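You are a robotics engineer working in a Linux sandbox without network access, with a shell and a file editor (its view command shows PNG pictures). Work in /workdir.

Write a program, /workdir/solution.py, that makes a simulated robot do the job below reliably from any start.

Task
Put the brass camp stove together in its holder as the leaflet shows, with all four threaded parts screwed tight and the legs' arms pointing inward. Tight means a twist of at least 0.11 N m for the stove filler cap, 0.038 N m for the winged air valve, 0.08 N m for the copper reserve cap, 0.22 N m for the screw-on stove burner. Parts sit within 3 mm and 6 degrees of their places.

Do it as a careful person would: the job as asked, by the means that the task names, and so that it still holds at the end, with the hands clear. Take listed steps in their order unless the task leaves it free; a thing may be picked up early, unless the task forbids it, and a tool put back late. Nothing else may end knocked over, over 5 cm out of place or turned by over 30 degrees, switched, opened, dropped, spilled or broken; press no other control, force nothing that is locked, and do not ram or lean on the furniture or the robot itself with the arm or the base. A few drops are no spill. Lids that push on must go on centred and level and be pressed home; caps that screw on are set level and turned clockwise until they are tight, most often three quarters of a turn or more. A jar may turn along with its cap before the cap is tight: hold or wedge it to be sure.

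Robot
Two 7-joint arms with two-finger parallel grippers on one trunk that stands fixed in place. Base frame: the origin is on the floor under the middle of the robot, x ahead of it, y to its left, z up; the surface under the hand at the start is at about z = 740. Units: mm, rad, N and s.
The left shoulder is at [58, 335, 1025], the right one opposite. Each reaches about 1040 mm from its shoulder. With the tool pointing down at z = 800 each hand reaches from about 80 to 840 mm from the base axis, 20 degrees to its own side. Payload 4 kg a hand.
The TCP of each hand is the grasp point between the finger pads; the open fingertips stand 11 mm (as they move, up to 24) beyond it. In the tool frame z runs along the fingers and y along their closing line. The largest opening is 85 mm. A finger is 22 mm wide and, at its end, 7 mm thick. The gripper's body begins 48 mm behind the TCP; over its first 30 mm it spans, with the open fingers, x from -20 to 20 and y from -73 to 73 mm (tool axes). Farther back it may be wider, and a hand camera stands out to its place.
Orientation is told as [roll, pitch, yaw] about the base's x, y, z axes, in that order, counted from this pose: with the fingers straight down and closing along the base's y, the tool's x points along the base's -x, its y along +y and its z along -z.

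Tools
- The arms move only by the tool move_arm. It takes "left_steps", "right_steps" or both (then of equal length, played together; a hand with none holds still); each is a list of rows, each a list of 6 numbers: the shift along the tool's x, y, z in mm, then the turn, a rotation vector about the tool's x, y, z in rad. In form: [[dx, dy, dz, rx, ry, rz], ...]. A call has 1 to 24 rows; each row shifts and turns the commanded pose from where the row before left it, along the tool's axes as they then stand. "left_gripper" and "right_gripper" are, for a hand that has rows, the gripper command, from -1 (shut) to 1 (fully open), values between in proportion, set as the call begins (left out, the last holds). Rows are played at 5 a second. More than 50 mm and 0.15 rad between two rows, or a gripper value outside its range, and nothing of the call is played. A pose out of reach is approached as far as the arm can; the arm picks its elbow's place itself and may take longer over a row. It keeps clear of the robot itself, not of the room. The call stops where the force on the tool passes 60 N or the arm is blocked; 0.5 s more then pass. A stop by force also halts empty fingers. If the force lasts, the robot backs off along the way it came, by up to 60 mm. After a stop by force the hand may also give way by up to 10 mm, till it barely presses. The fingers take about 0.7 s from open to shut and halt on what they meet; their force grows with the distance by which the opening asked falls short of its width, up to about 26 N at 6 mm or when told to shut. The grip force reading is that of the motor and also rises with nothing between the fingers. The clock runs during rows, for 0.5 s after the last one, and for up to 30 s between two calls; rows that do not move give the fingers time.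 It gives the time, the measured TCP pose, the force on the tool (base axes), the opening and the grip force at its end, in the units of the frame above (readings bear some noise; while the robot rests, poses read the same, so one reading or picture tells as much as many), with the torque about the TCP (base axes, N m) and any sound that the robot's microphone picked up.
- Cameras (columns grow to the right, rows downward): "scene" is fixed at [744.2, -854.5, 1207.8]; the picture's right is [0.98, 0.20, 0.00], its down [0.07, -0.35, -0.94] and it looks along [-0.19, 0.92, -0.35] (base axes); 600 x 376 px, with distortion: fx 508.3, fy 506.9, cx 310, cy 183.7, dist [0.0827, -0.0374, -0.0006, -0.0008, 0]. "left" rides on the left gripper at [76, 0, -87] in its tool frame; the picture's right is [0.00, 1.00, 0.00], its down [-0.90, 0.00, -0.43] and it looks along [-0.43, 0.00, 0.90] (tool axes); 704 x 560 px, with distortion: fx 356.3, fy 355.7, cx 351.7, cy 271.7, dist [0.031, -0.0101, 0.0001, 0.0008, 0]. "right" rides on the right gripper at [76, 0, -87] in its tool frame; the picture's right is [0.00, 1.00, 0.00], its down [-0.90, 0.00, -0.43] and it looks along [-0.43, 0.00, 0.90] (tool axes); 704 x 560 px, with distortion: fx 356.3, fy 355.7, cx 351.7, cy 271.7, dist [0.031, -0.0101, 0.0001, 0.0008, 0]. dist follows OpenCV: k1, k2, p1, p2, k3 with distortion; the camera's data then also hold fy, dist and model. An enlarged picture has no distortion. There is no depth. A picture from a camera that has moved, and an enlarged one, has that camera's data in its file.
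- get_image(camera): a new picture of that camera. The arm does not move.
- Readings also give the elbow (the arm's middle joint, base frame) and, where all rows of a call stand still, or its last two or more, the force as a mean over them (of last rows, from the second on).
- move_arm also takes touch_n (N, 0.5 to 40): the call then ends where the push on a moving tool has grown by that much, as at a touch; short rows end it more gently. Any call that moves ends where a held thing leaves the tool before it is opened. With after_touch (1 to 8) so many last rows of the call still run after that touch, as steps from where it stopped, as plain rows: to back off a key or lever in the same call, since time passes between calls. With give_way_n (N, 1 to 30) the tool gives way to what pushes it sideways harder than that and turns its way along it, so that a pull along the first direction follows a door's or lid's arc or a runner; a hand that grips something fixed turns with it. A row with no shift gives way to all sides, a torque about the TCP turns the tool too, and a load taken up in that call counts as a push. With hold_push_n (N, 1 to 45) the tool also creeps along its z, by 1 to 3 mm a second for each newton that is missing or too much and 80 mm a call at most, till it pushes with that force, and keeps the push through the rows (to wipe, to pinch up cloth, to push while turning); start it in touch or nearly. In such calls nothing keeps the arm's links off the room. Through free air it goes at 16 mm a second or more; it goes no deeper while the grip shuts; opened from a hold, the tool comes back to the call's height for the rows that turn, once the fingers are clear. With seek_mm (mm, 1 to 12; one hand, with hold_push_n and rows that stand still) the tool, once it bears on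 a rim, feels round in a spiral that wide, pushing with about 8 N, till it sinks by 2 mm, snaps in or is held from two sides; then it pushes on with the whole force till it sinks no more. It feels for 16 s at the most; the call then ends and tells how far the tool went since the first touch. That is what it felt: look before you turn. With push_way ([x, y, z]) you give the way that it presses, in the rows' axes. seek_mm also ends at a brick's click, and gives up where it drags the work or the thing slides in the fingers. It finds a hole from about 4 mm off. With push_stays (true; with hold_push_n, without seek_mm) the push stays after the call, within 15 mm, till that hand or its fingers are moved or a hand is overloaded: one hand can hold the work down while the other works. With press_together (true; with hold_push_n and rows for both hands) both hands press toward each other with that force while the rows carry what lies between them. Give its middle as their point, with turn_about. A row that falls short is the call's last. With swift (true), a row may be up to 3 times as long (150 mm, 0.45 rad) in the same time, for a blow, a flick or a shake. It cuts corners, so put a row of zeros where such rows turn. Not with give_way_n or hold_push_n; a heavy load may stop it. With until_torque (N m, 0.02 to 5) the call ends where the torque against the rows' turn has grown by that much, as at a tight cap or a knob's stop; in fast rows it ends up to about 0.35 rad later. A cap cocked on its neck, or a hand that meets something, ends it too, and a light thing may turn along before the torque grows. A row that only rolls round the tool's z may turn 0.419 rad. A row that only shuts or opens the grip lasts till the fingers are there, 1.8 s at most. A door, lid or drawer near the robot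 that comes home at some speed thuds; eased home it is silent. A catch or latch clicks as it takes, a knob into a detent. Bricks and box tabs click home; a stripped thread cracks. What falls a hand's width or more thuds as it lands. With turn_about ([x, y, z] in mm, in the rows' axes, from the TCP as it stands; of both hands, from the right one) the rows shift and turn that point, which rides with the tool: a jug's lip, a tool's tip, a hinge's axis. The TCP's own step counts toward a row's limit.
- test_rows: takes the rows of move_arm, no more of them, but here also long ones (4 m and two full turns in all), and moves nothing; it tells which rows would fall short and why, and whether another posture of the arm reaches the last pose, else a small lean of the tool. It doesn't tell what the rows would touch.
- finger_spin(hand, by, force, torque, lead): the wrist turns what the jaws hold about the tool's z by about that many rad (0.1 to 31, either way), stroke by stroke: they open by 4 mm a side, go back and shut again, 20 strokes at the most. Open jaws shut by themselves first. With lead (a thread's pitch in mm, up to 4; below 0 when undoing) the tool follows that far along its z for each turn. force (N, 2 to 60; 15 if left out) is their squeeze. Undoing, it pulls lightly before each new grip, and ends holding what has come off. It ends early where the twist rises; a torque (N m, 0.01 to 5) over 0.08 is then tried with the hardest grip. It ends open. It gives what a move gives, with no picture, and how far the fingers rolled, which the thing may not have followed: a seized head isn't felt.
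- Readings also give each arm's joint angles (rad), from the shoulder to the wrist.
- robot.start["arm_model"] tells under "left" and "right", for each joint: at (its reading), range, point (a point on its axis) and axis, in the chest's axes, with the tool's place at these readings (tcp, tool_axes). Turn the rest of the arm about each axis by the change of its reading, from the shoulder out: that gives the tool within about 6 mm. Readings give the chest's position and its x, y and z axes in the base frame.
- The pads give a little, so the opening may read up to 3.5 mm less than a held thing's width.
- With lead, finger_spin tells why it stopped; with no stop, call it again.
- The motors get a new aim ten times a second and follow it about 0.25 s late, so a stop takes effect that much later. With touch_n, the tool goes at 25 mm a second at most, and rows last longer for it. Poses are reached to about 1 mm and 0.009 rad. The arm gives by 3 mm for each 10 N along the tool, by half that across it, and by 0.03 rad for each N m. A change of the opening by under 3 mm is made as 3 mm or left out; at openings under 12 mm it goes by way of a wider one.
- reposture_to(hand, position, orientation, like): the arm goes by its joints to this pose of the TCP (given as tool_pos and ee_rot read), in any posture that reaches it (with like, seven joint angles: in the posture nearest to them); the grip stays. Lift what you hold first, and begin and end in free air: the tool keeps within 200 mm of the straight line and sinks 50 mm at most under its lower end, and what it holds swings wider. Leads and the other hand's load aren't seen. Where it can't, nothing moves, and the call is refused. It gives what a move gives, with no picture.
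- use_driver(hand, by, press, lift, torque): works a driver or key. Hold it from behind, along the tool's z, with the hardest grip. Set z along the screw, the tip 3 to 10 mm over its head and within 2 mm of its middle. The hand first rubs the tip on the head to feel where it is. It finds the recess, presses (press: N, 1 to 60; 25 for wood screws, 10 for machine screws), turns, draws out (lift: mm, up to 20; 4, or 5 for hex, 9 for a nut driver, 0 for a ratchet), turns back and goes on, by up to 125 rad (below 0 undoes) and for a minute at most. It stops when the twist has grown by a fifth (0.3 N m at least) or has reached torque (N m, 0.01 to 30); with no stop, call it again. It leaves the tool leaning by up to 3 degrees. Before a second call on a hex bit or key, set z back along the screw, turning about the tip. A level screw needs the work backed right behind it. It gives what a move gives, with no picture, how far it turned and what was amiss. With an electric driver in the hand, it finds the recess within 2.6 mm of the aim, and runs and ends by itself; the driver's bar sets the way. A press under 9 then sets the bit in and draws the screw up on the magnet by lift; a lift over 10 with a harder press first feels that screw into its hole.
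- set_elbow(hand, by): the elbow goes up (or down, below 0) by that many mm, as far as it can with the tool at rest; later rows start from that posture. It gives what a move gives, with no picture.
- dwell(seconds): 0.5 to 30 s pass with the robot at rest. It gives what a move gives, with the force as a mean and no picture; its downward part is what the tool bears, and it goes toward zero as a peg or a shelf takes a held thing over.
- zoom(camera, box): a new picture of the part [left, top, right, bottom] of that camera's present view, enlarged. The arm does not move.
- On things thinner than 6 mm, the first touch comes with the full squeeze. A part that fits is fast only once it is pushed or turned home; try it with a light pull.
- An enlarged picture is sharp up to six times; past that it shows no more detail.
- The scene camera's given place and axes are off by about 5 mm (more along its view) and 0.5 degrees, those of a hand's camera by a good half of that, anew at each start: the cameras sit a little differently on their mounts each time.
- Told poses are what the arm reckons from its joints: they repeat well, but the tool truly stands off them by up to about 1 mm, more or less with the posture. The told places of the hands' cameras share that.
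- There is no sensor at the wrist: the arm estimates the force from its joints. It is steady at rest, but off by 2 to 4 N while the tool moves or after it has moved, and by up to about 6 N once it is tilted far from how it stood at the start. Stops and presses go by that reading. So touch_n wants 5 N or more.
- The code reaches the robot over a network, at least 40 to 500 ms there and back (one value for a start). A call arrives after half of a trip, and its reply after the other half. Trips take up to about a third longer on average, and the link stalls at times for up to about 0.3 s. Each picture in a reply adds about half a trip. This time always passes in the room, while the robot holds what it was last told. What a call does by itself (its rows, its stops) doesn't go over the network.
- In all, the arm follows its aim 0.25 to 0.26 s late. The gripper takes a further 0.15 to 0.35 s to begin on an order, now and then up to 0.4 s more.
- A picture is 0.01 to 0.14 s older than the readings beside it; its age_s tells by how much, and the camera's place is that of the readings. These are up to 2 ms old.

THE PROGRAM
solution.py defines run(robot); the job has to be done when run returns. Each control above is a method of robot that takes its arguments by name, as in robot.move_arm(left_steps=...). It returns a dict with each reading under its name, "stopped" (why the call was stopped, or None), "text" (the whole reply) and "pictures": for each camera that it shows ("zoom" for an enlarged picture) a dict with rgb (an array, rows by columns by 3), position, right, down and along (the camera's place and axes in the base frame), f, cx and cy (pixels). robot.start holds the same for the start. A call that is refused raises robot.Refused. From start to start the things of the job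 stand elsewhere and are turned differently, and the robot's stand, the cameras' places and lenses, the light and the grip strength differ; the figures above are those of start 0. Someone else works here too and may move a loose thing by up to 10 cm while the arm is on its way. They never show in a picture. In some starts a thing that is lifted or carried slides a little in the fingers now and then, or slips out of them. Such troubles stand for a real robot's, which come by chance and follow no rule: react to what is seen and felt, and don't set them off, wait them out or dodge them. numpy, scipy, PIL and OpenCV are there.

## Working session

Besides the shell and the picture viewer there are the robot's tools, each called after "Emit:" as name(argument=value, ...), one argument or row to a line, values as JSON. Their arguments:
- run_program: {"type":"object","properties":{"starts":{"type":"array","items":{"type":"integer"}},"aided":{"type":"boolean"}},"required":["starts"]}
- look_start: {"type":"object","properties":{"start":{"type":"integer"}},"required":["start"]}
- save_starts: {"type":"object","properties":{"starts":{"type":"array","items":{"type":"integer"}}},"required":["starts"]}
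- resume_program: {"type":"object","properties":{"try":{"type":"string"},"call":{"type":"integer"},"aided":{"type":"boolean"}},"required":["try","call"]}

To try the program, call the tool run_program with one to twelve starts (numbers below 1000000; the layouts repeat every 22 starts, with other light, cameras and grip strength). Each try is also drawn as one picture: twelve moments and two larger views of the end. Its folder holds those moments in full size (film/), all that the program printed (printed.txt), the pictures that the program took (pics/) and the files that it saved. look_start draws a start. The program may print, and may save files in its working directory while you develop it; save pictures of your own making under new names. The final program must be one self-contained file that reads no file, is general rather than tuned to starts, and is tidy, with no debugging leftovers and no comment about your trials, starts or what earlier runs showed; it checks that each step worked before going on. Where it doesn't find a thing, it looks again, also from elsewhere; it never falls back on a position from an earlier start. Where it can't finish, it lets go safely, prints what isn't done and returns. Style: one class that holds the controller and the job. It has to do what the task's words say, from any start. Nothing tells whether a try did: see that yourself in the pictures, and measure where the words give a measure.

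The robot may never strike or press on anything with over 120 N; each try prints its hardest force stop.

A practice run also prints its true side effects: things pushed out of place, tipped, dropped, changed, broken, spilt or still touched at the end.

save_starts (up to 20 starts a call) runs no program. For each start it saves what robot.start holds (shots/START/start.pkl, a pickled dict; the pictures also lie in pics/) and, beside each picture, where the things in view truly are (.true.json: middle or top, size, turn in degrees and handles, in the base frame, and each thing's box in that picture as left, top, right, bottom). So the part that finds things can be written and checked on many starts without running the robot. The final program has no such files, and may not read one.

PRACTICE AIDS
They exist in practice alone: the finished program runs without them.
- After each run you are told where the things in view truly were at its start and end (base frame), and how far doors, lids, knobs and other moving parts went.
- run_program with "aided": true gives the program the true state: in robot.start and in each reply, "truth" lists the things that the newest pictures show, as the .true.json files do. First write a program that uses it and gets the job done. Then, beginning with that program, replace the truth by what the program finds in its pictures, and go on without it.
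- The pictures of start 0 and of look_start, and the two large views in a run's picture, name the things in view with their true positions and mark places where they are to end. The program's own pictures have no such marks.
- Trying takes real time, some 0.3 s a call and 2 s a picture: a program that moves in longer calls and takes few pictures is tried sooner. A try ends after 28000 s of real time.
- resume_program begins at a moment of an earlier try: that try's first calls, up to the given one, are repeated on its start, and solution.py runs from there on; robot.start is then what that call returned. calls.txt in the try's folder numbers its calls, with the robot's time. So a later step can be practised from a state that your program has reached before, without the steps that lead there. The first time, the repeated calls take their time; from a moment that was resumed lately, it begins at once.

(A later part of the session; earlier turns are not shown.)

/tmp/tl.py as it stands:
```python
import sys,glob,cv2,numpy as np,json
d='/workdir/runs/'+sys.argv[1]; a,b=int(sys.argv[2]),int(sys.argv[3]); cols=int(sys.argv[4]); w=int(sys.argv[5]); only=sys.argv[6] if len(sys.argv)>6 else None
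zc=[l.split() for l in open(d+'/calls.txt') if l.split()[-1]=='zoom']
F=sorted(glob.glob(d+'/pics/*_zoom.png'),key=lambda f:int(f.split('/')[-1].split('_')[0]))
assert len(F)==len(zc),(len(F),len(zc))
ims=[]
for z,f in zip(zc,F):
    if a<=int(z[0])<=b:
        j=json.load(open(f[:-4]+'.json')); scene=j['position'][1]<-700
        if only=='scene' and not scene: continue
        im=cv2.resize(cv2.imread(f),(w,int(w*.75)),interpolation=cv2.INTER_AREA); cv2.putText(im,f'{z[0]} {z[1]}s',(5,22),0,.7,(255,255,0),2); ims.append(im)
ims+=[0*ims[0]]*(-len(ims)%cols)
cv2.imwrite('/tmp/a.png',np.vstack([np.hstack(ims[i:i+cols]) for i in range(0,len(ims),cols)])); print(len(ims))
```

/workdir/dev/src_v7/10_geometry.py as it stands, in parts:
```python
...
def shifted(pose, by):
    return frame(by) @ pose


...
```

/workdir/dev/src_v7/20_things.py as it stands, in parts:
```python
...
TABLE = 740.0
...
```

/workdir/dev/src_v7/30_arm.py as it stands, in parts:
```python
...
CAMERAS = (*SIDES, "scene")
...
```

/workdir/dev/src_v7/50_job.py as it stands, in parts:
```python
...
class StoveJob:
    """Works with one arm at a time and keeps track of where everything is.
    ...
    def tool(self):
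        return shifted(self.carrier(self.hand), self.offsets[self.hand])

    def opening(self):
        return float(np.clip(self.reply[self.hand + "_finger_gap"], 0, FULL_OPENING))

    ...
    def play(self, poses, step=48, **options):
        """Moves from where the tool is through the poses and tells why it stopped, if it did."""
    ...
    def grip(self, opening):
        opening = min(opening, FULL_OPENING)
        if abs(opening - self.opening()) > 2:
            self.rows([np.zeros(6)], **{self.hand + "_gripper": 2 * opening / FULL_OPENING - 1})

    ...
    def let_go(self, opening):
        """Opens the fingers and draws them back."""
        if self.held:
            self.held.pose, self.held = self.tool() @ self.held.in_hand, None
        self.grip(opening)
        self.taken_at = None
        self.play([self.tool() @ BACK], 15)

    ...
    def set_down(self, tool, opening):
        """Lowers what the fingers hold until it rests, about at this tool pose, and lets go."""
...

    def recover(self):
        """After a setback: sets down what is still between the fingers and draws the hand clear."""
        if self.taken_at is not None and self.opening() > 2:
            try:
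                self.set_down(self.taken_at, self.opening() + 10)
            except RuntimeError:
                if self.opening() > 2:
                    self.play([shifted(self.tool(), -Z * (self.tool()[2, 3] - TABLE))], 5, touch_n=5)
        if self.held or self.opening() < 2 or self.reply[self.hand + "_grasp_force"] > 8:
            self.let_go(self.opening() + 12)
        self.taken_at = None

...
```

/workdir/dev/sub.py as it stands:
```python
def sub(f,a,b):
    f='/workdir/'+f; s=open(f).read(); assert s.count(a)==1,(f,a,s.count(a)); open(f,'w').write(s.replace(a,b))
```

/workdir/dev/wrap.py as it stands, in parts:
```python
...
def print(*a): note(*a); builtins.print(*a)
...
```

View /tmp/a.png

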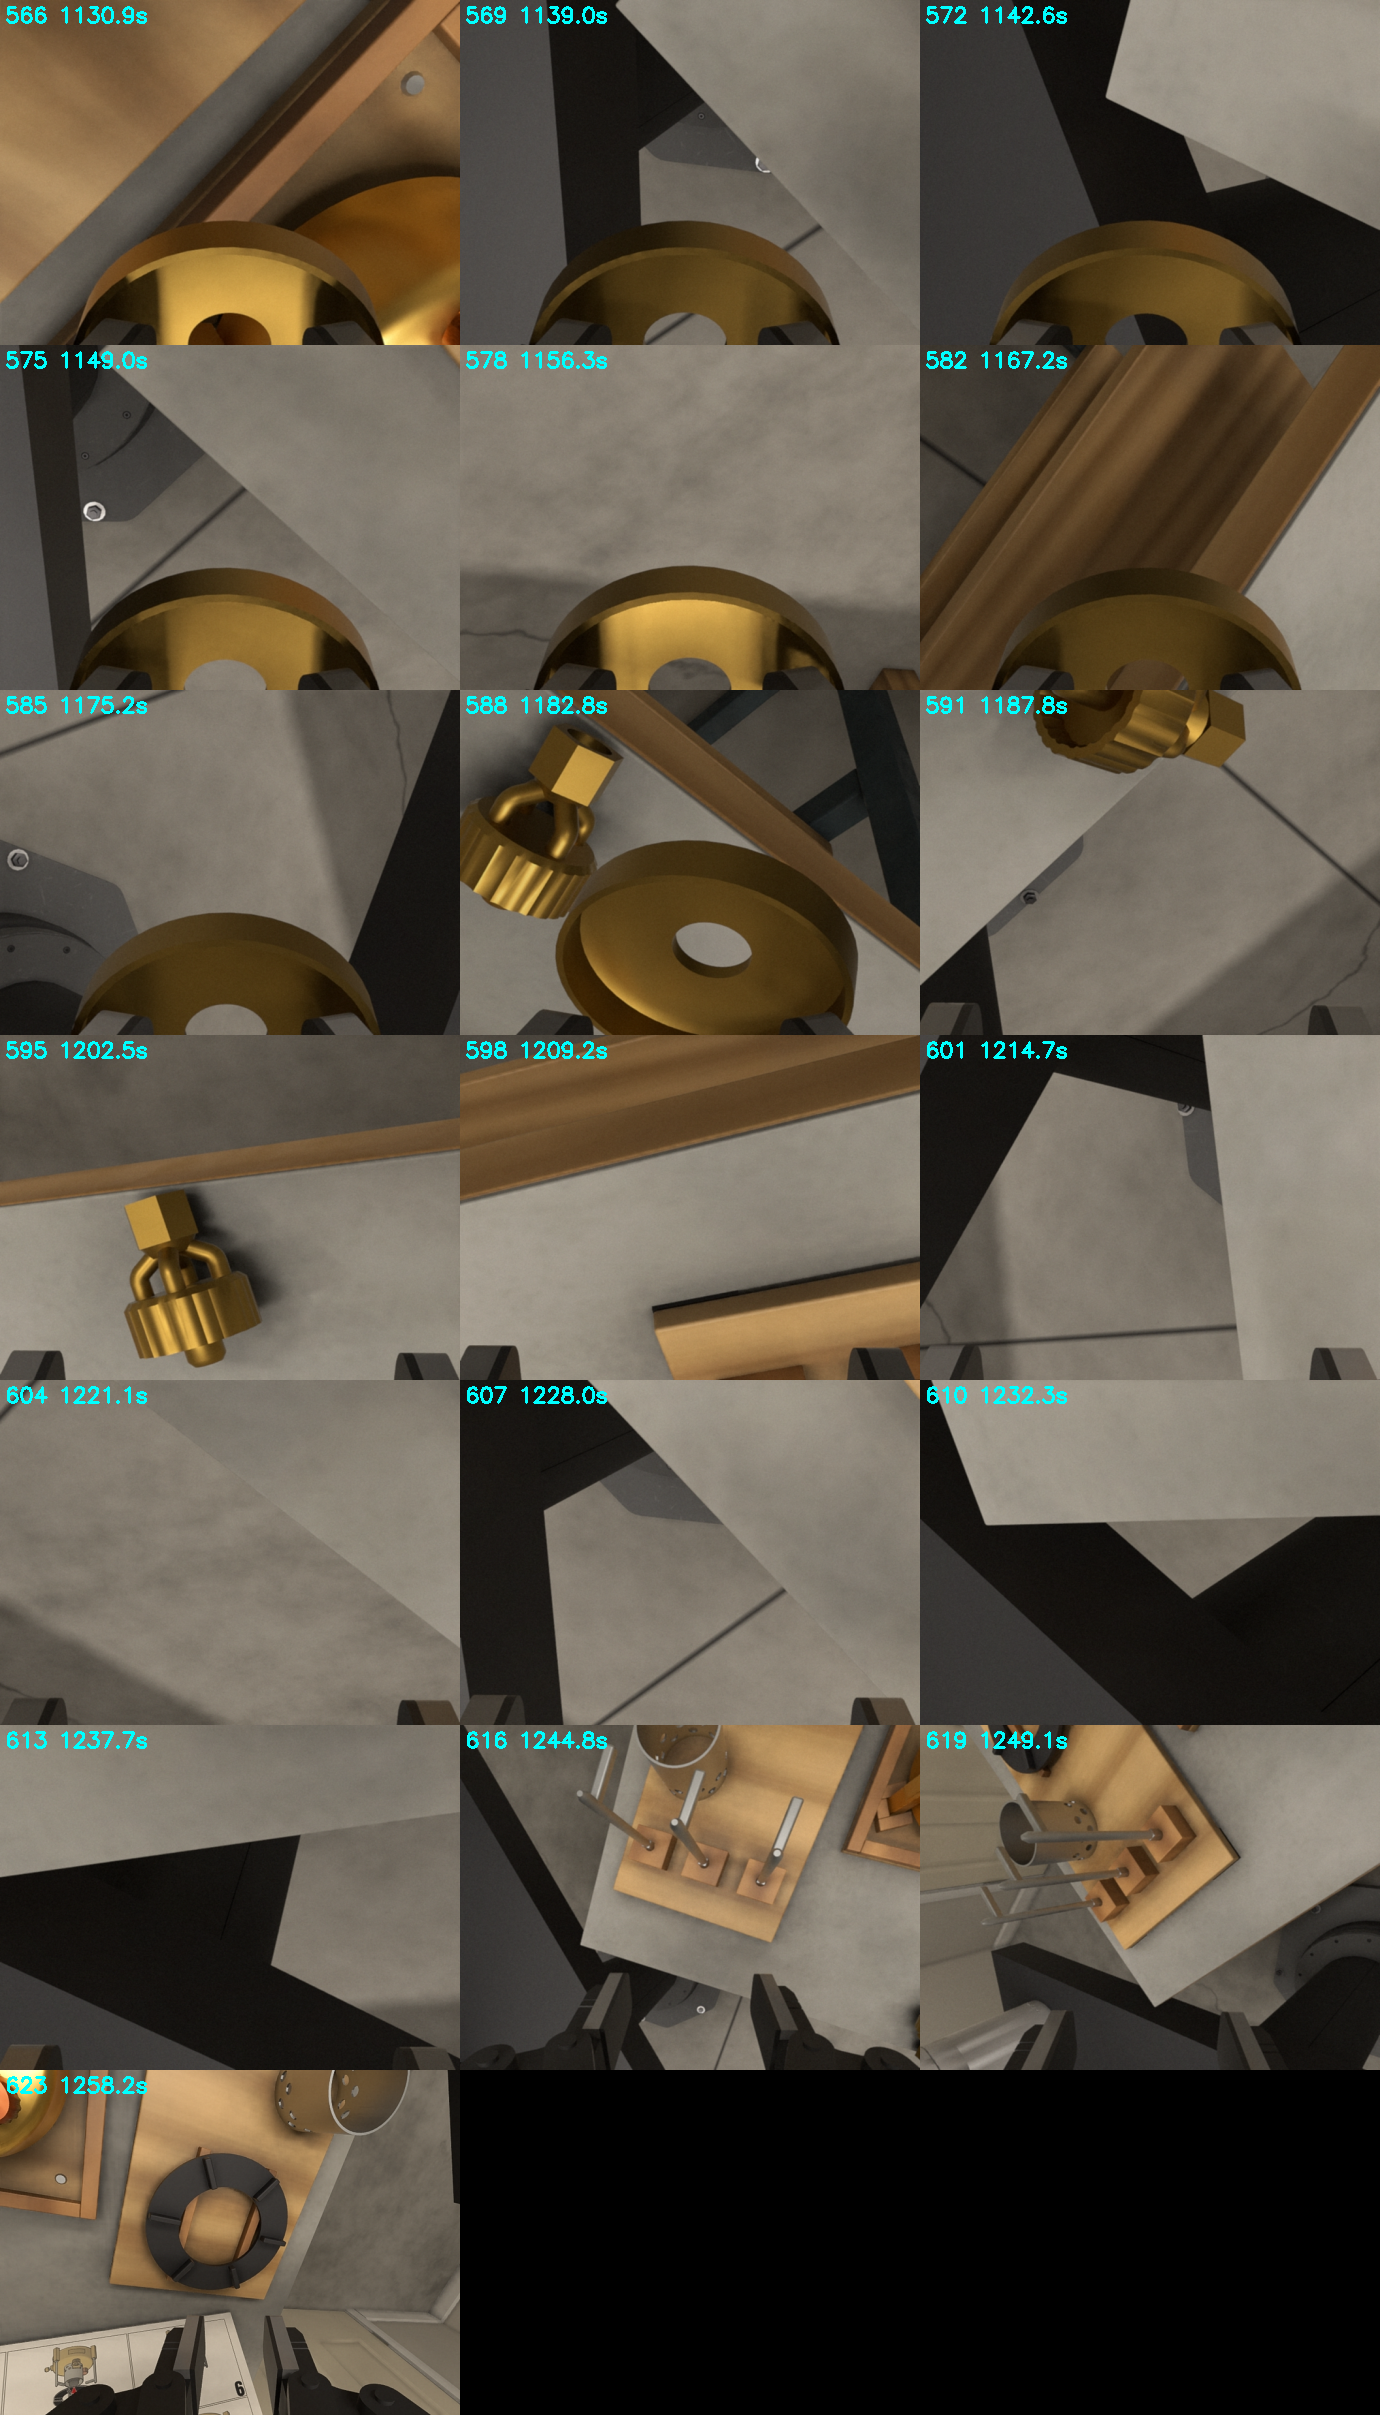

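```bash
cd /workdir; sed -n 530,560p runs/042_start199/calls.txt | tr '\n' ';'; python3 /tmp/tl.py 042_start199 530 564 3 460; sed -n 1,127p src/20_things.py
```

```text
530 1060.9 s move_arm;531 1062.2 s dwell;532 1062.4 s zoom;533 1063.8 s move_arm;534 1066.2 s move_arm;535 1067.2 s move_arm;536 1068.2 s move_arm;537 1069.1 s move_arm;538 1071.0 s move_arm;539 1072.6 s move_arm;540 1073.3 s move_arm;541 1075.7 s move_arm;542 1082.5 s reposture_to;543 1086.3 s move_arm;544 1087.8 s move_arm;545 1089.7 s move_arm;546 1091.5 s move_arm;547 1093.1 s move_arm;548 1094.7 s move_arm;549 1095.9 s dwell;550 1096.2 s zoom;551 1099.2 s move_arm;552 1100.5 s dwell;553 1100.8 s zoom;554 1106.6 s move_arm;555 1110.0 s move_arm;556 1111.3 s dwell;557 1111.5 s zoom;558 1117.3 s move_arm;559 1118.6 s dwell;560 1118.9 s zoom;6


# ---------------------------------------------------------------- the stove kit

TABLE = 740.0
BODY_FOOT = TABLE + 9
SOCKETS = [turned(Z, at) @ frame((71, 0, 0)) for at in (90, 210, 330)]
FILLER_NECK, RESERVE_STUD = (0, -45), (-39, 22.5)
PUMP = turned(Z, 30) @ frame((0, 0, 45)) @ turned(Y, 90)
TANK_TOP = np.vstack([radius * circle(count) + Z * 66 for radius, count in ((19, 7), (38, 13), (55, 18))])
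ANY_ROLL = range(0, 360, 15)

BODY = shape(
    [tube(64.1, 10, 66, soft=(2, 8)), hexagon(16.5, 66, 78.2, 30), tube(5.9, 78.2, 94, soft=(0, 1.2)),
     tube(8.4, 66, 76.9, at=FILLER_NECK, soft=(0, 1.2)), tube(5.9, 66, 77.3, at=RESERVE_STUD, soft=(0, 1.2))]
    + [box(x, y, (0, 58.3), pose=socket) for socket in SOCKETS for x, y in (
        ((-6.5, 6.5), (3.85, 6.5)), ((-6.5, 6.5), (-6.5, -3.85)),
        ((3.85, 6.5), (-3.85, 3.85)), ((-6.5, -3.85), (-3.85, 3.85)))],
    plain=[tube(9, 62, 93, pose=PUMP)] + [box((-6, 15), (-15, 15), (0, 11), pose=socket) for socket in SOCKETS])
HOLDER = shape(
    [box(x, y, (-9, 10.5)) for x, y in (((-85.5, 96.6), (-78.7, -68.4)), ((-85.5, 96.6), (81.9, 92.2)),
                                        ((-85.5, -75.2), (-68.4, 81.9)), ((86.3, 96.6), (-68.4, 81.9)))],
    6, plain=[box((-76, 87), (-69, 82), (-9, 0))])
BODY_IN_HOLDER = Record(**{**vars(shape(BODY.solids[:17] + HOLDER.solids[:4], 4)), "core": BODY.core})
RACK = shape([box((-80, 80), (-165, 165), (0, 12))], 5)
RACK_FITTINGS = shape([box((x - 16, x + 16), (-131, -99), (12, 32)) for x in (-50, 0, 50)], 3,
                      plain=[box((x - 4, x + 4), (30, 150), (12, 22)) for x in (-30, 30)])
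LEG_BLOCKS = [frame((x, -115, 12)) @ turned(Z, 90) for x in (-50, 0, 50)]
BOARD = shape([box((-75, 75), (-135, 135), (0, 12))], 4)
BOARD_FITTINGS = shape([tube(5.7, 12, 23, at=(-33, 85))], 1.5)
LEAFLET_FACE = frame((0, -96, 0)) @ turned(X, -27)
LEAFLET = shape([box((-210, 210), (0, 1), (0, 299), pose=LEAFLET_FACE)], 12,
                plain=[prism([(-93, 0), (96, 0), (41, 262)], -208, 208, pose=frame(axes=np.c_[Y, Z, X]))])


def hold(width, band, at=(0, 0), rolls=(0,), cover=5):
    """A place for the pads: they close on a line along the part's axis, over the heights in band."""
    return Record(width=width, band=band, cover=cover, tilts=range(-180, 180, 5), cost=0, grips=None,
                  frames=[frame((*at, sum(band) / 2)) @ turned(Z, roll) for roll in rolls])


def end_hold(height):
    """The pads on the two ends of a round part that lies on its side."""
    return Record(width=height, band=(-3, 3), cover=4, tilts=[0], cost=0, grips=None,
                  frames=[frame((0, 0, height / 2)) @ turned(Z, 90) @ turned(X, side) for side in (90, -90)])


def slant_hold(width, band):
    """The pads on opposite rims of a round part, aslant: a last resort."""
    slant = heading((width, np.ptp(band)))
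    return Record(width=np.hypot(width, np.ptp(band)) - .5, band=(-4, 4), cover=7, tilts=range(-180, 180, 10), cost=45,
                  grips=None, frames=[frame((0, 0, sum(band) / 2)) @ turned(X, side) for side in (slant, -slant)])


def cap(radius, height, bore, bevel, extra=()):
    return shape([tube(radius, 0, height - .9, bore, soft=(.5, .8)), tube(radius - bevel, height - 3, height), *extra],
                 1.2)


def dish(radius, bore, hole, floor, height):
    """A shallow cup with a hole, in which the edge between floor and wall shows too."""
    thing = shape([tube(radius, 0, floor, hole, soft=(2.4, 0)), tube(radius, floor, height, bore)], 1.6)
    thing.edges = np.vstack([thing.edges, [(*(bore * out + floor * Z), *-out, *Z, 0) for out in circle(88)]])
    return thing


def kind(name, thing, colour, holds, seats, mouth, rests, rolls=ANY_ROLL, looks=(0,), drop=0.0, thread=None,
         topples=45, spare=None):
    """One sort of part.

    seats: where it ends, in the body's frame; mouth: the height at which it first meets its seat;
    rests: the (tilt, roll) in which it can lie on a flat top; rolls: turns about its axis that leave it
    the same for the job; looks: turns about its axis that look different; drop: how far it may slide
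    home by itself; thread: its pitch, how far it runs down after it is set on and the twist that is tight;
    topples: the tilt at which it falls over when stood on the table, 0 if it cannot be stood there;
    spare: holds that only serve to set it down elsewhere.
    """
    thing.middle = np.array([0, 0, thing.points[:, 2].max() / 2])
    if spare is None:
        spare = [end_hold(2 * thing.middle[2]), slant_hold(holds[0].width, holds[0].band)]
    return Record(name=name, shape=thing, colour=colour, holds=holds, seats=seats, mouth=mouth, rests=rests,
                  rolls=list(rolls), looks=looks, drop=drop, thread=thread, topples=topples, spare=spare,
                  size=np.linalg.norm(thing.points - thing.middle, axis=1).max())


def thread(pitch, run, tight):
    return Record(pitch=pitch, run=run, tight=tight)


CAP_RESTS = [(0, 0), (90, 0), (180, 0)]
FILLER = kind("filler cap", cap(12.6, 14, 8.8, .95, [tube(2.95, 14, 21.8, soft=(0, .8))]), "brass",
              [hold(25.4, (1, 13))], [frame((*FILLER_NECK, 68))], 77, [(0, 0), (90, 0), (141, 0)],
              thread=thread(1.2, 3.6, .11))
RESERVE = kind("reserve cap", cap(11.3, 18, 6.8, .95), "copper",
               [hold(22.6, (1, 16.5))], [frame((*RESERVE_STUD, 66.2))], 77.3, CAP_RESTS,
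               thread=thread(1.0, 3.4, .08))
VALVE = kind("air valve", shape([tube(6.4, 0, 9.8, 3), box((-12.3, 12.3), (-2.1, 2.1), (8.8, 20.5), 1.7)], .9), "brass",
             [hold(24.6, (11, 20), rolls=(90,), cover=4)], [frame((*FILLER_NECK, 82.2))], 89.8,
             [(114, 90), (0, 0), (180, 0)],
             rolls=(0, 180), looks=(0, 45, 90, 135), thread=thread(1.0, 3.2, .038), topples=30,
             spare=[hold(12.8, (0, 8.5), rolls=(90,), cover=4), end_hold(20.5)])
CUP = kind("spirit cup", dish(24, 22.5, 6.7, 3.3, 12.4), "brass", [hold(48, (2.5, 12))], [frame((0, 0, 78.2))], 94,
           CAP_RESTS, drop=6, topples=78)
BURNER = kind("burner", shape([hexagon(17.7, 0, 14.2), tube(18.9, 30.6, 35, soft=(1, 0)), tube(18.9, 35, 46, 16.3),
                               tube(6, 35, 54, soft=(0, 1.6))], 1.5, plain=[tube(7, 14.2, 30.6)]), "brass",
              [hold(37.8, (31.5, 46), cover=7)], [frame((0, 0, 81))], 94, [(71, 0), (0, 0), (149, 0)],
              looks=(0, 30), thread=thread(1.2, 7.5, .22), topples=10,
              spare=[hold(19.5, (0, 14), cover=6), slant_hold(37.8, (31, 46))])
INNER = kind("inner flame cap", cap(10.2, 17.8, 6.6, .85), "steel",
             [hold(20, (0, 16.5), cover=4)], [frame((0, 0, 120.8))], 136, CAP_RESTS, drop=6)
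OUTER = kind("outer flame cap", cap(14.75, 23.6, 11.4, .75), "black",
             [hold(30, (0, 22.5))], [frame((0, 0, 120.8))], 139, CAP_RESTS, drop=4)
WINDSHIELD = kind("windshield", shape([tube(29, 0, 70, 27.5)], 2.5), "steel",
                  [hold(58, (30, 70), cover=10)], [frame((0, 0, 66.2))], 145, [(0, 0), (15, 0), (90, 0)],
                  topples=25, spare=[end_hold(70)])
LEG = kind("leg", shape([box((-3.45, 3.45), (-3.45, 3.45), (0, 30), .5), tube(3.25, 30, 133, soft=(0, 1)),
                         tube(1.6, 133, 137), box((0, 31.7), (-2.5, 2.5), (119, 125.1), .5)], .9, most=10), "steel",
           [hold(6.5, (100, 134), rolls=(0, 180), cover=15), hold(6.5, (70, 105), rolls=(90, 270), cover=18)],
           [socket @ frame((0, 0, 34.3)) @ turned(Z, 180) for socket in SOCKETS], 58.3,
           [(0, 0), (90, 90), (90, -90), (90, -180), (76, 0)], rolls=(0,), looks=range(0, 360, 30), topples=0,
           spare=[hold(6.5, (low, low + 40), rolls=(roll, roll + 180), cover=18)
                  for low in (32, 55, 80) for roll in (0, 90)])
RING = kind("pot ring", shape([tube(63.3, 0, 4, 37)] + [box((38.5, 62.1), (-2.5, 2.5), (4, 12.7), .5, turned(Z, at))
                                                        for at in range(0, 360, 60)], 3), "black",
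            [hold(28, (0, 4), at=(0, 49.3), rolls=(0, 180), cover=2.2)], [frame((0, 0, 159.4))], 171.5, [(0, 0)],
            rolls=range(0, 360, 60), looks=(0, 15, 30, 45), topples=0, spare=[])
ORDER = [FILLER, RESERVE, VALVE, CUP, BURNER, INNER, OUTER, WINDSHIELD, LEG, LEG, LEG, RING]
```

View /tmp/a.png

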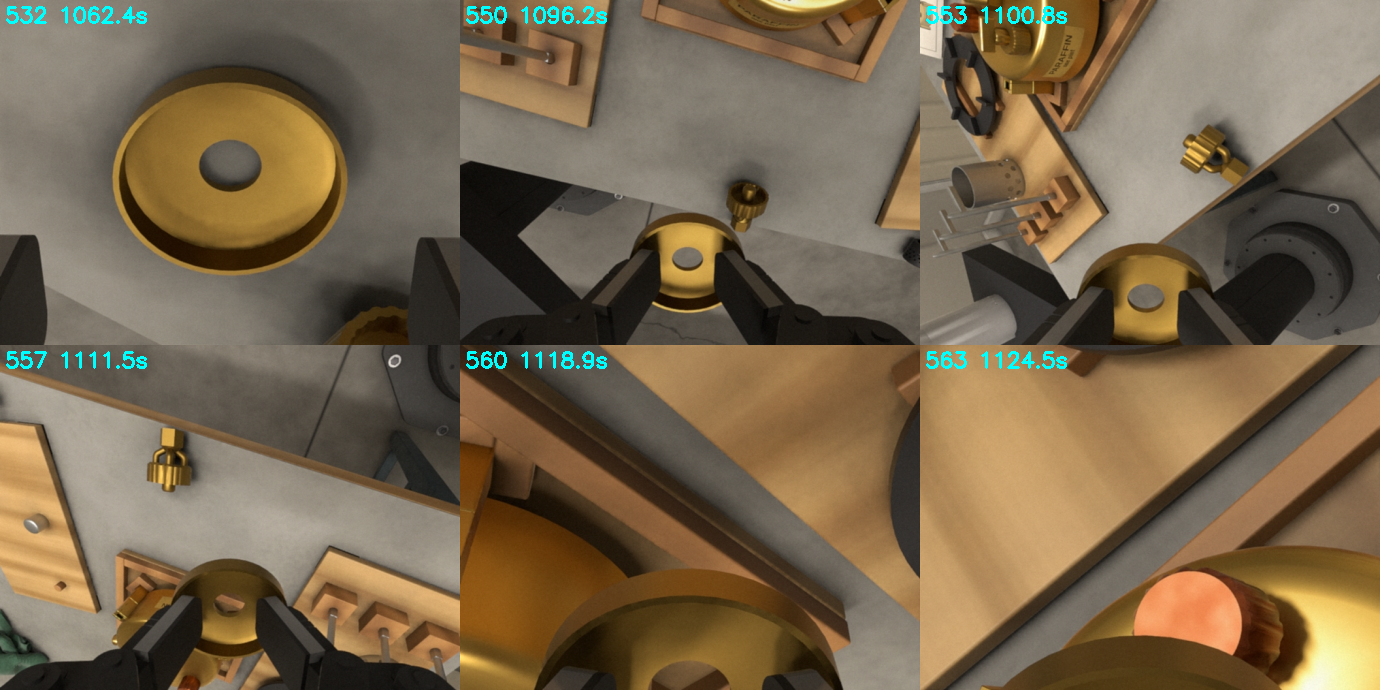

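```bash
cd /workdir; cat > solution.py <<'E'
def run(robot):
    def show(tag, r):
        print(tag, r.get("stopped"), {k: r[k] for k in r if k.endswith(("gap", "grasp_force", "tool_pos", "angles")) or k == "t"})
    show("start", robot.start); print(robot.start["text"][-900:])
    for i in range(3):
        show("dwell", robot.dwell(seconds=.5))
E
cat src/30_arm.py | sed -n 1,238p
```

```text
# ---------------------------------------------------------------- the arms and hands

SIDES = {"left": 1, "right": -1}
CAMERAS = (*SIDES, "scene")
UPPER_ARM, FOREARM, WRIST_TO_TCP = 420.8, 314.3, 309.5
POINTING_DOWN = frame(axes=np.diag([-1.0, 1, -1]))
CAMERA = frame((76, 0, -87), np.array([[0, -.9026, -.4305], [1, 0, 0], [0, -.4305, .9026]]))
FULL_OPENING = 85.3
ELBOW_SWING = .3
PAD_LENGTH = 37.5


def shoulder(hand):
    return np.array([60, 330 * SIDES[hand], 1024.7])


def attitude(yaw, pitch=0.0, at=(0, 0, 0)):
    return frame(at) @ turned(Z, yaw) @ turned(Y, pitch) @ POINTING_DOWN


def fingertip(opening):
    """How far the fingertips stand beyond the TCP; the fingers swing on links."""
    return -32.6 + np.sqrt(57.15 ** 2 - (opening / 2 - 5.1) ** 2)


def zyz(axes):
    return (np.arctan2(axes[..., 1, 2], axes[..., 0, 2]), np.arccos(np.clip(axes[..., 2, 2], -1, 1)),
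            np.arctan2(axes[..., 2, 1], -axes[..., 2, 0]))


def posture(hand, poses, swing=ELBOW_SWING):
    """The arm for a stack of tool poses, with its elbow up and swung outward."""
    side, root = SIDES[hand], shoulder(hand)
    wrist = poses[:, :3, 3] - WRIST_TO_TCP * poses[:, :3, 2]
    span = np.linalg.norm(wrist - root, axis=1, keepdims=True)
    out = unit(wrist - root)
    up = unit(Z - out * out[:, 2:])
    up = up * np.cos(swing) + np.cross(up, out) * side * np.sin(swing)
    bend = np.clip((UPPER_ARM ** 2 + span ** 2 - FOREARM ** 2) / (2 * UPPER_ARM * span), -1, 1)
    upper = bend * out + np.sqrt(1 - bend ** 2) * up
    elbow = root + UPPER_ARM * upper
    lower, hinge = unit(wrist - elbow), np.cross(up, out)
    forearm = np.stack([np.cross(hinge, lower), hinge, lower], -1)
    a1, a2, a3 = zyz(np.stack([np.cross(hinge, upper), hinge, upper], -1))
    a4 = np.arccos(np.clip((upper * lower).sum(1), -1, 1))
    a5, a6, a7 = zyz(forearm.transpose(0, 2, 1) @ poses[:, :3, :3] * [-1, -1, 1])
    span = span[:, 0]
    forward = (upper * unit(out * [1, 1, 0])).sum(1)
    slack = np.min([(731 - span) / 100, (span - 270) / 100, 2.9 - abs(a5), a6 - .2, 1.97 - a6, 2.92 - abs(a7),
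                    4 * (forward - .12), (wrist[:, 0] - 150) / 100, (wrist[:, 1] * side + 220) / 100], axis=0)
    return Record(joints=np.c_[-side * a1, a2, side * a3, a4, side * a5, a6, side * a7], slack=slack, wrist=wrist,
                  span_room=(731 - span) / 100, elbow=elbow, forearm=forearm, wrist_angles=np.c_[a5, a6, a7])


def sweep(hand, start, goal, by_joints):
    """Tool poses from start to goal; by_joints, the wrist turns the way its joints' ranges allow."""
    ends = posture(hand, np.array([start, goal]))
    turn = np.linalg.norm(np.diff(ends.wrist_angles, axis=0)) if by_joints else turn_size(start, goal)
    poses = between(start, goal, int(max(gap_between(start, goal) / 12, turn / .068)) + 1)
    if by_joints:
        wrists = np.zeros_like(poses)
        wrists[:, :3, 3] = np.linspace(*ends.wrist, len(poses))
        bends = Rotation.from_euler("ZYZ", np.linspace(*ends.wrist_angles, len(poses))).as_matrix()
        poses[:, :3, :3] = posture(hand, wrists).forearm @ bends * [-1, -1, 1]
    return poses


def hand_solids(opening):
    """What of the hand can hide things from a camera, in the tool frame."""
    half, tip = opening / 2, fingertip(opening)
    solids = [box((-16, 16), (-40, 40), (-100, -51)), tube(45, -330, -100)]
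    for side in (1, -1):
        links = [(half + 1, tip - 37), (6, -81), (62, -90), (half + 33, tip - 46), (half + 14, tip - 37)]
        solids += [box((-11.4, 11.4), (side * (half + .3), side * (half + 7.5)), (tip - PAD_LENGTH, tip + .6)),
                   box((-8, 8), (side * (half + 6), side * (half + 14)), (tip - PAD_LENGTH, tip - 5)),
                   prism(links, -20, 20, pose=frame(axes=np.c_[side * Y, Z, side * X]))]
    return solids


def hand_balls(opening):
    """Rows of centre and radius that fill the hand and wrist, in the tool frame."""
    half, tip = opening / 2, fingertip(opening)

    def grid(xs, ys, zs, radius):
        return [(x, y, z, radius) for x in xs for y in ys for z in zs]

    balls = grid([0], [0], range(-135, -330, -30), 50) + grid([0], (-20, 0, 20), (-75, -100), 25)
    balls += grid((55, 82), [0], [-102], 25) + grid([-42], (-10, 10), (-92, -110), 22)
    balls += grid([60], (-34, -12, 12, 34), [-153], 27)
    for side in (1, -1):
        balls += grid(np.linspace(-11, 11, 5), side * (half + np.array([0, 7])), tip - np.array([0, 4, 9, 15]), 0)
        balls += grid((-7.5, 0, 7.5), [side * (half + 3.5)], tip - np.arange(19, 38, 5), 3.5)
        balls += grid((-4, 4), [side * (half + 9.5)], tip - np.arange(10, 38, 6), 4)
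        for a, b in (((half + 9, tip - 45), (13, -81)), ((half + 25, tip - 50), (60, -82))):
            balls += [(x, side * y, z, 10) for x in (-11, 0, 11) for y, z in np.linspace(a, b, 5)]
    return np.array(balls)


def clearance(hand, poses, balls, solids, limit=25.0):
    """For each tool pose, the least room between the arm with its balls and the table or the solids."""
    arm = posture(hand, poses)
    forearm = arm.wrist[:, None] + np.linspace(.12, 1, 8)[:, None] * (arm.elbow - arm.wrist)[:, None]
    centres = np.concatenate([balls[:, :3] @ poses[:, :3, :3].transpose(0, 2, 1) + poses[:, None, :3, 3], forearm], 1)
    radii = np.r_[balls[:, 3], np.linspace(60, 95, 8)]
    room = np.minimum((centres[..., 2] - radii).min(1, initial=1e4) - TABLE, limit)
    groups = np.arange(0, len(radii), 12)
    low = np.minimum.reduceat(centres - radii[:, None], groups, 1)
    high = np.maximum.reduceat(centres + radii[:, None], groups, 1)
    for s in solids:
        middle = apply(s.pose, Z * sum(s.z) / 2)
        extent = np.abs(s.pose[:3, 2]) * (s.z[1] - s.z[0]) / 2 + s.radius * np.linalg.norm(s.pose[:3, :2], axis=1)
        apart = np.maximum(low - (middle + extent), middle - extent - high).max(2)
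        pose, group = np.nonzero(apart < room[:, None])
        if len(pose):
            ball = np.minimum(groups[group, None] + np.arange(12), len(radii) - 1)
            np.minimum.at(room, pose, (distance([s], centres[pose[:, None], ball]) - radii[ball]).min(1))
    return room


def load_balls(kind, in_hand):
    """Balls without radius on the edges and the round walls of a held part, in the tool frame."""
    flanks = kind.shape.flanks[:, None]
    walls = (flanks[..., :3] + flanks[..., 6:] * circle(17)).reshape(-1, 3)
    points = np.vstack([each[::len(each) // 120 + 1] for each in (kind.shape.points, walls)])
    return np.c_[apply(in_hand, points), np.zeros(len(points))]


def parking(hand):
    return attitude(60 * SIDES[hand], 0, (420, 500 * SIDES[hand], 1060))


def raised(hand, poses, lift):
    """The poses lifted by so much and moved toward or away from the shoulder as far as the arm's reach demands."""
    out = poses[..., :3, 3] - WRIST_TO_TCP * poses[..., :3, 2] - shoulder(hand)
    level, height = np.linalg.norm(out[..., :2], axis=-1), out[..., 2] + lift
    nearest = 72 + np.sqrt(np.maximum(FOREARM ** 2 - (405 - height) ** 2, 0))
    farthest = np.sqrt(np.maximum(725 ** 2 - height ** 2, 0))
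    poses = poses.copy()
    poses[..., :3, 3] += Z * lift + unit(out * [1, 1, 0]) * (np.clip(level, nearest, farthest) - level)[..., None]
    return poses


def stride(a, b):
    """About how far the hand's parts move between poses."""
    return np.maximum(gap_between(a, b), 175 * turn_size(a, b))


def lifted_way(hand, line, balls, solids, margin, strain, loaded):
    """The best way along a line of tool poses that rises above it where there is more room, or None.

    It keeps the margin to the solids and uses up so much strain of the arm's reserve in reach.
    A load is carried low and slowly, so that it comes to no harm if it slips.
    """
    lifts = np.arange(0, max(1100 - line[:, 2, 3].min(), 30), 12)
    poses = np.concatenate([raised(hand, line, lift) for lift in lifts])
    index = np.arange(len(poses)).reshape(len(lifts), -1)
    here, there = index[0, [0, -1]]
    poses[[here, there]] = line[[0, -1]]
    arm, room = posture(hand, poses), clearance(hand, poses, balls, solids, 60)
    needed = np.minimum(*(room[end] - .5 + margin / 90 * stride(poses, poses[end]) for end in (here, there)))
    good = (room > np.minimum(needed, margin)) & (arm.slack + strain > min(0, arm.slack[[here, there]].min() - .05))
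    toll = 1 + ((22 if loaded else 35) / np.maximum(room, 3)) ** 3 + loaded * (poses[:, 2, 3] - TABLE) / 100
    a, b = np.hstack([(one.ravel(), other.ravel()) for one, other in (
        (index[:, :-1], index[:, 1:]), (index[:-1], index[1:]),
        (index[:-1, :-1], index[1:, 1:]), (index[1:, :-1], index[:-1, 1:]))])
    joined = good[a] & good[b] & (abs(arm.wrist_angles[a] - arm.wrist_angles[b]).max(1) < .25)
    a, b = a[joined], b[joined]
    graph = sparse.csr_matrix(((stride(poses[a], poses[b]) + .1) * (toll[a] + toll[b]), (a, b)), (len(poses),) * 2)
    onward = csgraph.dijkstra(graph, False, there, return_predecessors=True)[1]
    way = [poses[here]]
    while here != there:
        if onward[here] < 0:
            return None
        ahead = poses[onward[here]]
        if gap_between(way[-1], ahead) > np.clip(.8 * room[here], 17.5, 25 if loaded else 48) \
                or turn_size(way[-1], ahead) > .145:
            way.append(poses[here])
        here = onward[here]
    return [*way[1:], poses[there]]


def route(hand, start, goal, balls, solids, loaded):
    """Poses from start to goal that keep the arm in reach and clear of the solids, or None."""
    if clearance(hand, goal[None], balls, solids)[0] < 0:
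        return None
    back = frame((0, 0, -70))
    middle = (start + goal)[:3, 3] / 2
    detours = [[], [start @ back, goal @ back]]
    detours += [[start @ back, attitude(yaw, 0, at), goal @ back]
                for at in (middle, (520, 80 * SIDES[hand], middle[2])) for yaw in (0, 90, 270, 180)]
    for care, detour, by_joints in itertools.product(((14, 0), (6, .06), (3, .15)), detours, (False, True)):
        stops = [start, *detour, goal]
        line = np.concatenate([sweep(hand, a, b, by_joints) for a, b in zip(stops, stops[1:])])
        if abs(np.diff(posture(hand, line).wrist_angles, axis=0)).max() < 1:
            way = lifted_way(hand, line, balls, solids, *care, loaded)
            if way:
                return way
    return None


def effort(hand, poses, start):
    """About how many seconds it takes to get to each pose."""
    winding = abs(posture(hand, poses).wrist_angles - posture(hand, start[None]).wrist_angles).max(1)
    return np.max([gap_between(start, poses) / 150, turn_size(start, poses) / .5, winding / .5], axis=0)


def standpoints(hand, point, backs, balls, solids, lowest):
    """Free tool poses that point at the point from these distances."""
    leans = [np.eye(4)] + [turned(Z, at) @ turned(Y, tilt) @ turned(Z, -at)
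                           for tilt in (20, 40) for at in range(0, 360, 45)]
    poses = np.array([frame(point) @ lean @ attitude(yaw) @ frame((0, 0, -back))
                      for lean in leans for yaw in range(0, 360, 30) for back in backs])
    poses = poses[(posture(hand, poses).slack > .15) & (poses[:, 2, 3] > lowest)]
    return poses[clearance(hand, poses, balls, solids) > 20]


def pick_standpoints(hand, poses, start, points, solids, count, twist=0.0, axis=Z):
    """Some poses near each other that show the points from different sides, none of them square to the axis.

    With twist, the poses are also differently turned.
    """
    if not len(poses):
        return []
    eyes = (poses @ CAMERA)[:, :3, 3]
    sights = unit(eyes - points.mean(0))
    rays = np.repeat(eyes, len(points), 0)
    covered = hidden(solids, np.tile(points, (len(eyes), 1)), rays).reshape(len(eyes), -1).mean(1)
    cost = 30 * covered + 25 * np.maximum(.72 - sights[:, 2], 0) + np.linalg.norm(eyes - points.mean(0), axis=1) / 60
    cost += 25 * np.maximum(.5 - abs(sights @ axis), 0)
    sights = np.c_[sights, twist * poses[:, :3, 0]]
    apart, chosen = np.full(len(poses), .85 + twist), []
    for _ in range(count):
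        best = np.argmin(cost + effort(hand, poses, chosen[-1] if chosen else start) - 16 * apart)
        chosen.append(poses[best])
        apart = np.minimum(apart, np.linalg.norm(sights - sights[best], axis=1))
    return chosen
```

Emit:
resume_program(
  try="042_start199",
  call=540,
  aided=true,
)

```text
start 199: the program ran to its end; ended at 1077 s after 3 calls; force stops 0; side effects: none; picture: runs/043_start199/film.png
truly, at the start (base frame, mm): spirit cup middle [422.0, -60.0, 746.0], turned -157.0 degrees; inner flame cap middle [646.0, -144.0, 761.0], turned 150.0 degrees; black outer flame cap middle [582.0, -272.0, 755.0], turned 135.0 degrees; stove windshield middle [374.0, 190.0, 787.0], turned -48.0 degrees; stove leg middle [321.0, 154.0, 820.0], turned -138.0 degrees; stove leg middle [355.0, 118.0, 820.0], turned -138.0 degrees; stove leg middle [388.0, 81.0, 820.0], turned -138.0 degrees; iron pot ring middle [493.0, 245.0, 768.0], turned -48.0 degrees; stove filler cap middle [494.0, -11.0, 751.0], turned -109.0 degrees; winged air valve middle [767.0, 53.0, 746.0], turned -84.0 degrees; copper reserve cap middle [739.0, 4.0, 751.0], turned -32.0 degrees; screw-on stove burner middle [444.0, -126.0, 757.0], turned 154.0 degrees; stove frame board middle [427.0, 184.0, 756.0], turned -48.0 degrees; brass stove body middle [575.0, 57.0, 796.0], turned -45.0 degrees; stove burner board middle [691.0, -148.0, 751.0], turned -34.0 degrees; stove leaflet middle [762.0, 316.0, 873.0], turned -32.0 degrees
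truly, at the end (base frame, mm): spirit cup middle [415.0, -62.0, 746.0], turned -153.0 degrees; inner flame cap middle [646.0, -144.0, 761.0], turned 150.0 degrees; black outer flame cap middle [582.0, -272.0, 755.0], turned 135.0 degrees; stove windshield middle [374.0, 190.0, 787.0], turned -48.0 degrees; stove leg middle [321.0, 154.0, 820.0], turned -138.0 degrees; stove leg middle [355.0, 118.0, 820.0], turned -138.0 degrees; stove leg middle [388.0, 81.0, 820.0], turned -138.0 degrees; iron pot ring middle [493.0, 245.0, 768.0], turned -48.0 degrees; stove filler cap middle [534.0, 25.0, 828.0], turned -37.0 degrees; winged air valve middle [534.0, 25.0, 842.0], turned 165.0 degrees; copper reserve cap middle [555.0, 100.0, 824.0], turned -23.0 degrees; screw-on stove burner middle [444.0, -126.0, 757.0], turned 154.0 degrees; brass stove body middle [575.0, 57.0, 796.0], turned -45.0 degrees; stove frame board middle [427.0, 184.0, 756.0], turned -48.0 degrees; stove burner board middle [691.0, -148.0, 751.0], turned -34.0 degrees; light switch rocker middle [802.0, 660.0, 1193.0], turned to 7.0 degrees (shut -7.0, open 7.0)
truly, parts that move: light switch rocker turns from -7 (shut) to 7 (open) degrees: 7 at the start, 7 to 7 on the way, 7 at the end; door lever turns from 0 (shut) to 40 (open) degrees: -0 at the start, -0 to -0 on the way, -0 at the end
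start stopped in row 1 (right hand): the held thing left the tool; the commanded pose is now the measured one {'t': 1073.3, 'left_tool_pos': [419.6, 500.3, 1059.3], 'left_finger_gap': 25.2, 'left_grasp_force': 0.1, 'left_joint angles': [-0.881, 0.269, -0.576, 1.548, 0.15, 1.372, 2.382], 'right_tool_pos': [423.3, -59.8, 794.4], 'right_finger_gap': 0.0, 'right_grasp_force': 11.1, 'right_joint angles': [0.098, 0.913, -0.922, 1.775, 0.899, 0.963, -0.014]}
t: 1073.3
left_tool_pos: [419.6, 500.3, 1059.3]
left_ee_rot: [0.004, 0.002, 1.051]
left_wrist_force: [-0.8, -0.2, 2.9]
left_moment: [0.13, -0.26, 0.15]
left_finger_gap: 25.2
left_grasp_force: 0.1
left_joint angles: [-0.881, 0.269, -0.576, 1.548, 0.15, 1.372, 2.382]
left_elbow: [123.9, 418.2, 1431.1]
right_tool_pos: [423.3, -59.8, 794.4]
right_ee_rot: [0.0, -0.026, -1.739]
right_wrist_force: [1.1, -1.0, -0.5]
right_moment: [0.1, -0.04, 0.1]
right_finger_gap: 0.0
right_grasp_force: 11.1
right_joint angles: [0.098, 0.913, -0.922, 1.775, 0.899, 0.963, -0.014]
right_elbow: [389.0, -306.0, 1286.1]
right joints allow a turn about the tool's z of: [4.712, -3.316]
chest position: [0.1, -0.0, 1024.8]
chest axes: [[1.0, 0.0, 0.0], [0.0, 1.0, 0.0], [0.0, 0.0, 1.0]]
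stopped in row 1 (right hand): the held thing left the tool; the commanded pose is now the measured one
dwell None {'t': 1074.6, 'left_tool_pos': [419.6, 500.4, 1059.3], 'left_finger_gap': 25.2, 'left_grasp_force': 0.0, 'left_joint angles': [-0.881, 0.269, -0.576, 1.548, 0.15, 1.372, 2.382], 'right_tool_pos': [423.1, -59.7, 794.3], 'right_finger_gap': 0.0, 'right_grasp_force': 16.7, 'right_joint angles': [0.098, 0.913, -0.922, 1.775, 0.899, 0.963, -0.014]}
dwell None {'t': 1076.0, 'left_tool_pos': [419.6, 500.4, 1059.3], 'left_finger_gap': 25.2, 'left_grasp_force': 0.0, 'left_joint angles': [-0.881, 0.269, -0.576, 1.548, 0.15, 1.372, 2.382], 'right_tool_pos': [423.1, -59.7, 794.3], 'right_finger_gap': 0.0, 'right_grasp_force': 16.3, 'right_joint angles': [0.098, 0.913, -0.922, 1.775, 0.899, 0.963, -0.014]}
dwell None {'t': 1077.2, 'left_tool_pos': [419.6, 500.4, 1059.3], 'left_finger_gap': 25.2, 'left_grasp_force': 0.0, 'left_joint angles': [-0.881, 0.269, -0.576, 1.548, 0.15, 1.372, 2.382], 'right_tool_pos': [423.1, -59.7, 794.3], 'right_finger_gap': 0.0, 'right_grasp_force': 16.3, 'right_joint angles': [0.098, 0.913, -0.922, 1.775, 0.899, 0.963, -0.014]}
```

```bash
cd /workdir; python3 - <<'E'
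exec(open('dev/sub.py').read())
sub('src/50_job.py','''        if self.taken_at is not None and self.opening() > 2:
            try:
                self.set_down(self.taken_at, self.opening() + 10)
            except RuntimeError:
                if self.opening() > 2:
                    self.play([shifted(self.tool(), -Z * (self.tool()[2, 3] - TABLE))], 5, touch_n=5)
''','''        try:
            if self.taken_at is not None and self.grips_something():
                self.set_down(self.taken_at, self.opening() + 10)
        except RuntimeError:
            if self.grips_something():
                self.play([shifted(self.tool(), -Z * (self.tool()[2, 3] - TABLE))], 5, touch_n=5)
''')
sub('src/50_job.py','''    def recover(self):
''','''    def grips_something(self):
        """Gives fingers that were told to shut the time to do so and tells whether anything keeps them apart."""
        self.call("dwell", seconds=1.5)
        return self.opening() > 2

    def recover(self):
''')
sub('src/50_job.py','''        """Opens the fingers and draws them back."""
        if self.held:
            self.held.pose, self.held = self.tool() @ self.held.in_hand, None
        self.grip(opening)
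''','''        """Opens the fingers, too little to catch a hollow part from within, and draws them back."""
        if self.held:
            self.held.pose, self.held = self.tool() @ self.held.in_hand, None
        self.grip(min(opening, self.opening() + 16))
''')
E
cat > /tmp/t539.py <<'E'

def run(robot):
    job = StoveJob.__new__(StoveJob)
    job.robot, job.reply, job.still, job.held, job.hand = robot, dict(robot.start), False, None, "right"
    job.offsets = {c: np.zeros(3) for c in CAMERAS}; job.fixtures, job.body, job.parts = [], None, []
    print("gap at 539", job.opening(), robot.start["stopped"])
    job.taken_at = shifted(job.tool(), -Z * 32)
    old = job.call
    def call(c, **a):
        r = old(c, **a); print(c, r, job.opening(), job.tool()[:3, 3].round()); return r
    job.call = call
    job.recover()
E
./build.sh /tmp/t539.py
```

```text
(no output)
```

Emit:
resume_program(
  try="042_start199",
  call=539,
  aided=true,
)

```text
start 199: the program ran to its end; ended at 1078 s after 3 calls; force stops 0; side effects: none; picture: runs/044_start199/film.png
truly, at the start (base frame, mm): spirit cup middle [422.0, -60.0, 746.0], turned -157.0 degrees; inner flame cap middle [646.0, -144.0, 761.0], turned 150.0 degrees; black outer flame cap middle [582.0, -272.0, 755.0], turned 135.0 degrees; stove windshield middle [374.0, 190.0, 787.0], turned -48.0 degrees; stove leg middle [321.0, 154.0, 820.0], turned -138.0 degrees; stove leg middle [355.0, 118.0, 820.0], turned -138.0 degrees; stove leg middle [388.0, 81.0, 820.0], turned -138.0 degrees; iron pot ring middle [493.0, 245.0, 768.0], turned -48.0 degrees; stove filler cap middle [494.0, -11.0, 751.0], turned -109.0 degrees; winged air valve middle [767.0, 53.0, 746.0], turned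 -84.0 degrees; copper reserve cap middle [739.0, 4.0, 751.0], turned -32.0 degrees; screw-on stove burner middle [444.0, -126.0, 757.0], turned 154.0 degrees; stove frame board middle [427.0, 184.0, 756.0], turned -48.0 degrees; brass stove body middle [575.0, 57.0, 796.0], turned -45.0 degrees; stove burner board middle [691.0, -148.0, 751.0], turned -34.0 degrees; stove leaflet middle [762.0, 316.0, 873.0], turned -32.0 degrees
truly, at the end (base frame, mm): spirit cup middle [415.0, -62.0, 746.0], turned -153.0 degrees; inner flame cap middle [646.0, -144.0, 761.0], turned 150.0 degrees; black outer flame cap middle [582.0, -272.0, 755.0], turned 135.0 degrees; stove windshield middle [374.0, 190.0, 787.0], turned -48.0 degrees; stove leg middle [321.0, 154.0, 820.0], turned -138.0 degrees; stove leg middle [355.0, 118.0, 820.0], turned -138.0 degrees; stove leg middle [388.0, 81.0, 820.0], turned -138.0 degrees; iron pot ring middle [493.0, 245.0, 768.0], turned -48.0 degrees; stove filler cap middle [534.0, 25.0, 828.0], turned -37.0 degrees; winged air valve middle [534.0, 25.0, 842.0], turned 165.0 degrees; copper reserve cap middle [555.0, 100.0, 824.0], turned -23.0 degrees; screw-on stove burner middle [444.0, -126.0, 757.0], turned 154.0 degrees; brass stove body middle [575.0, 57.0, 796.0], turned -45.0 degrees; stove frame board middle [427.0, 184.0, 756.0], turned -48.0 degrees; stove burner board middle [691.0, -148.0, 751.0], turned -34.0 degrees; light switch rocker middle [802.0, 660.0, 1193.0], turned to 7.0 degrees (shut -7.0, open 7.0)
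truly, parts that move: light switch rocker turns from -7 (shut) to 7 (open) degrees: 7 at the start, 7 to 7 on the way, 7 at the end; door lever turns from 0 (shut) to 40 (open) degrees: -0 at the start, -0 to -0 on the way, -0 at the end
gap at 539 40.7 None
dwell None 0.0 [423. -60. 795.]
move_arm None 12.0 [423. -60. 795.]
move_arm None 12.0 [424. -58. 840.]
```

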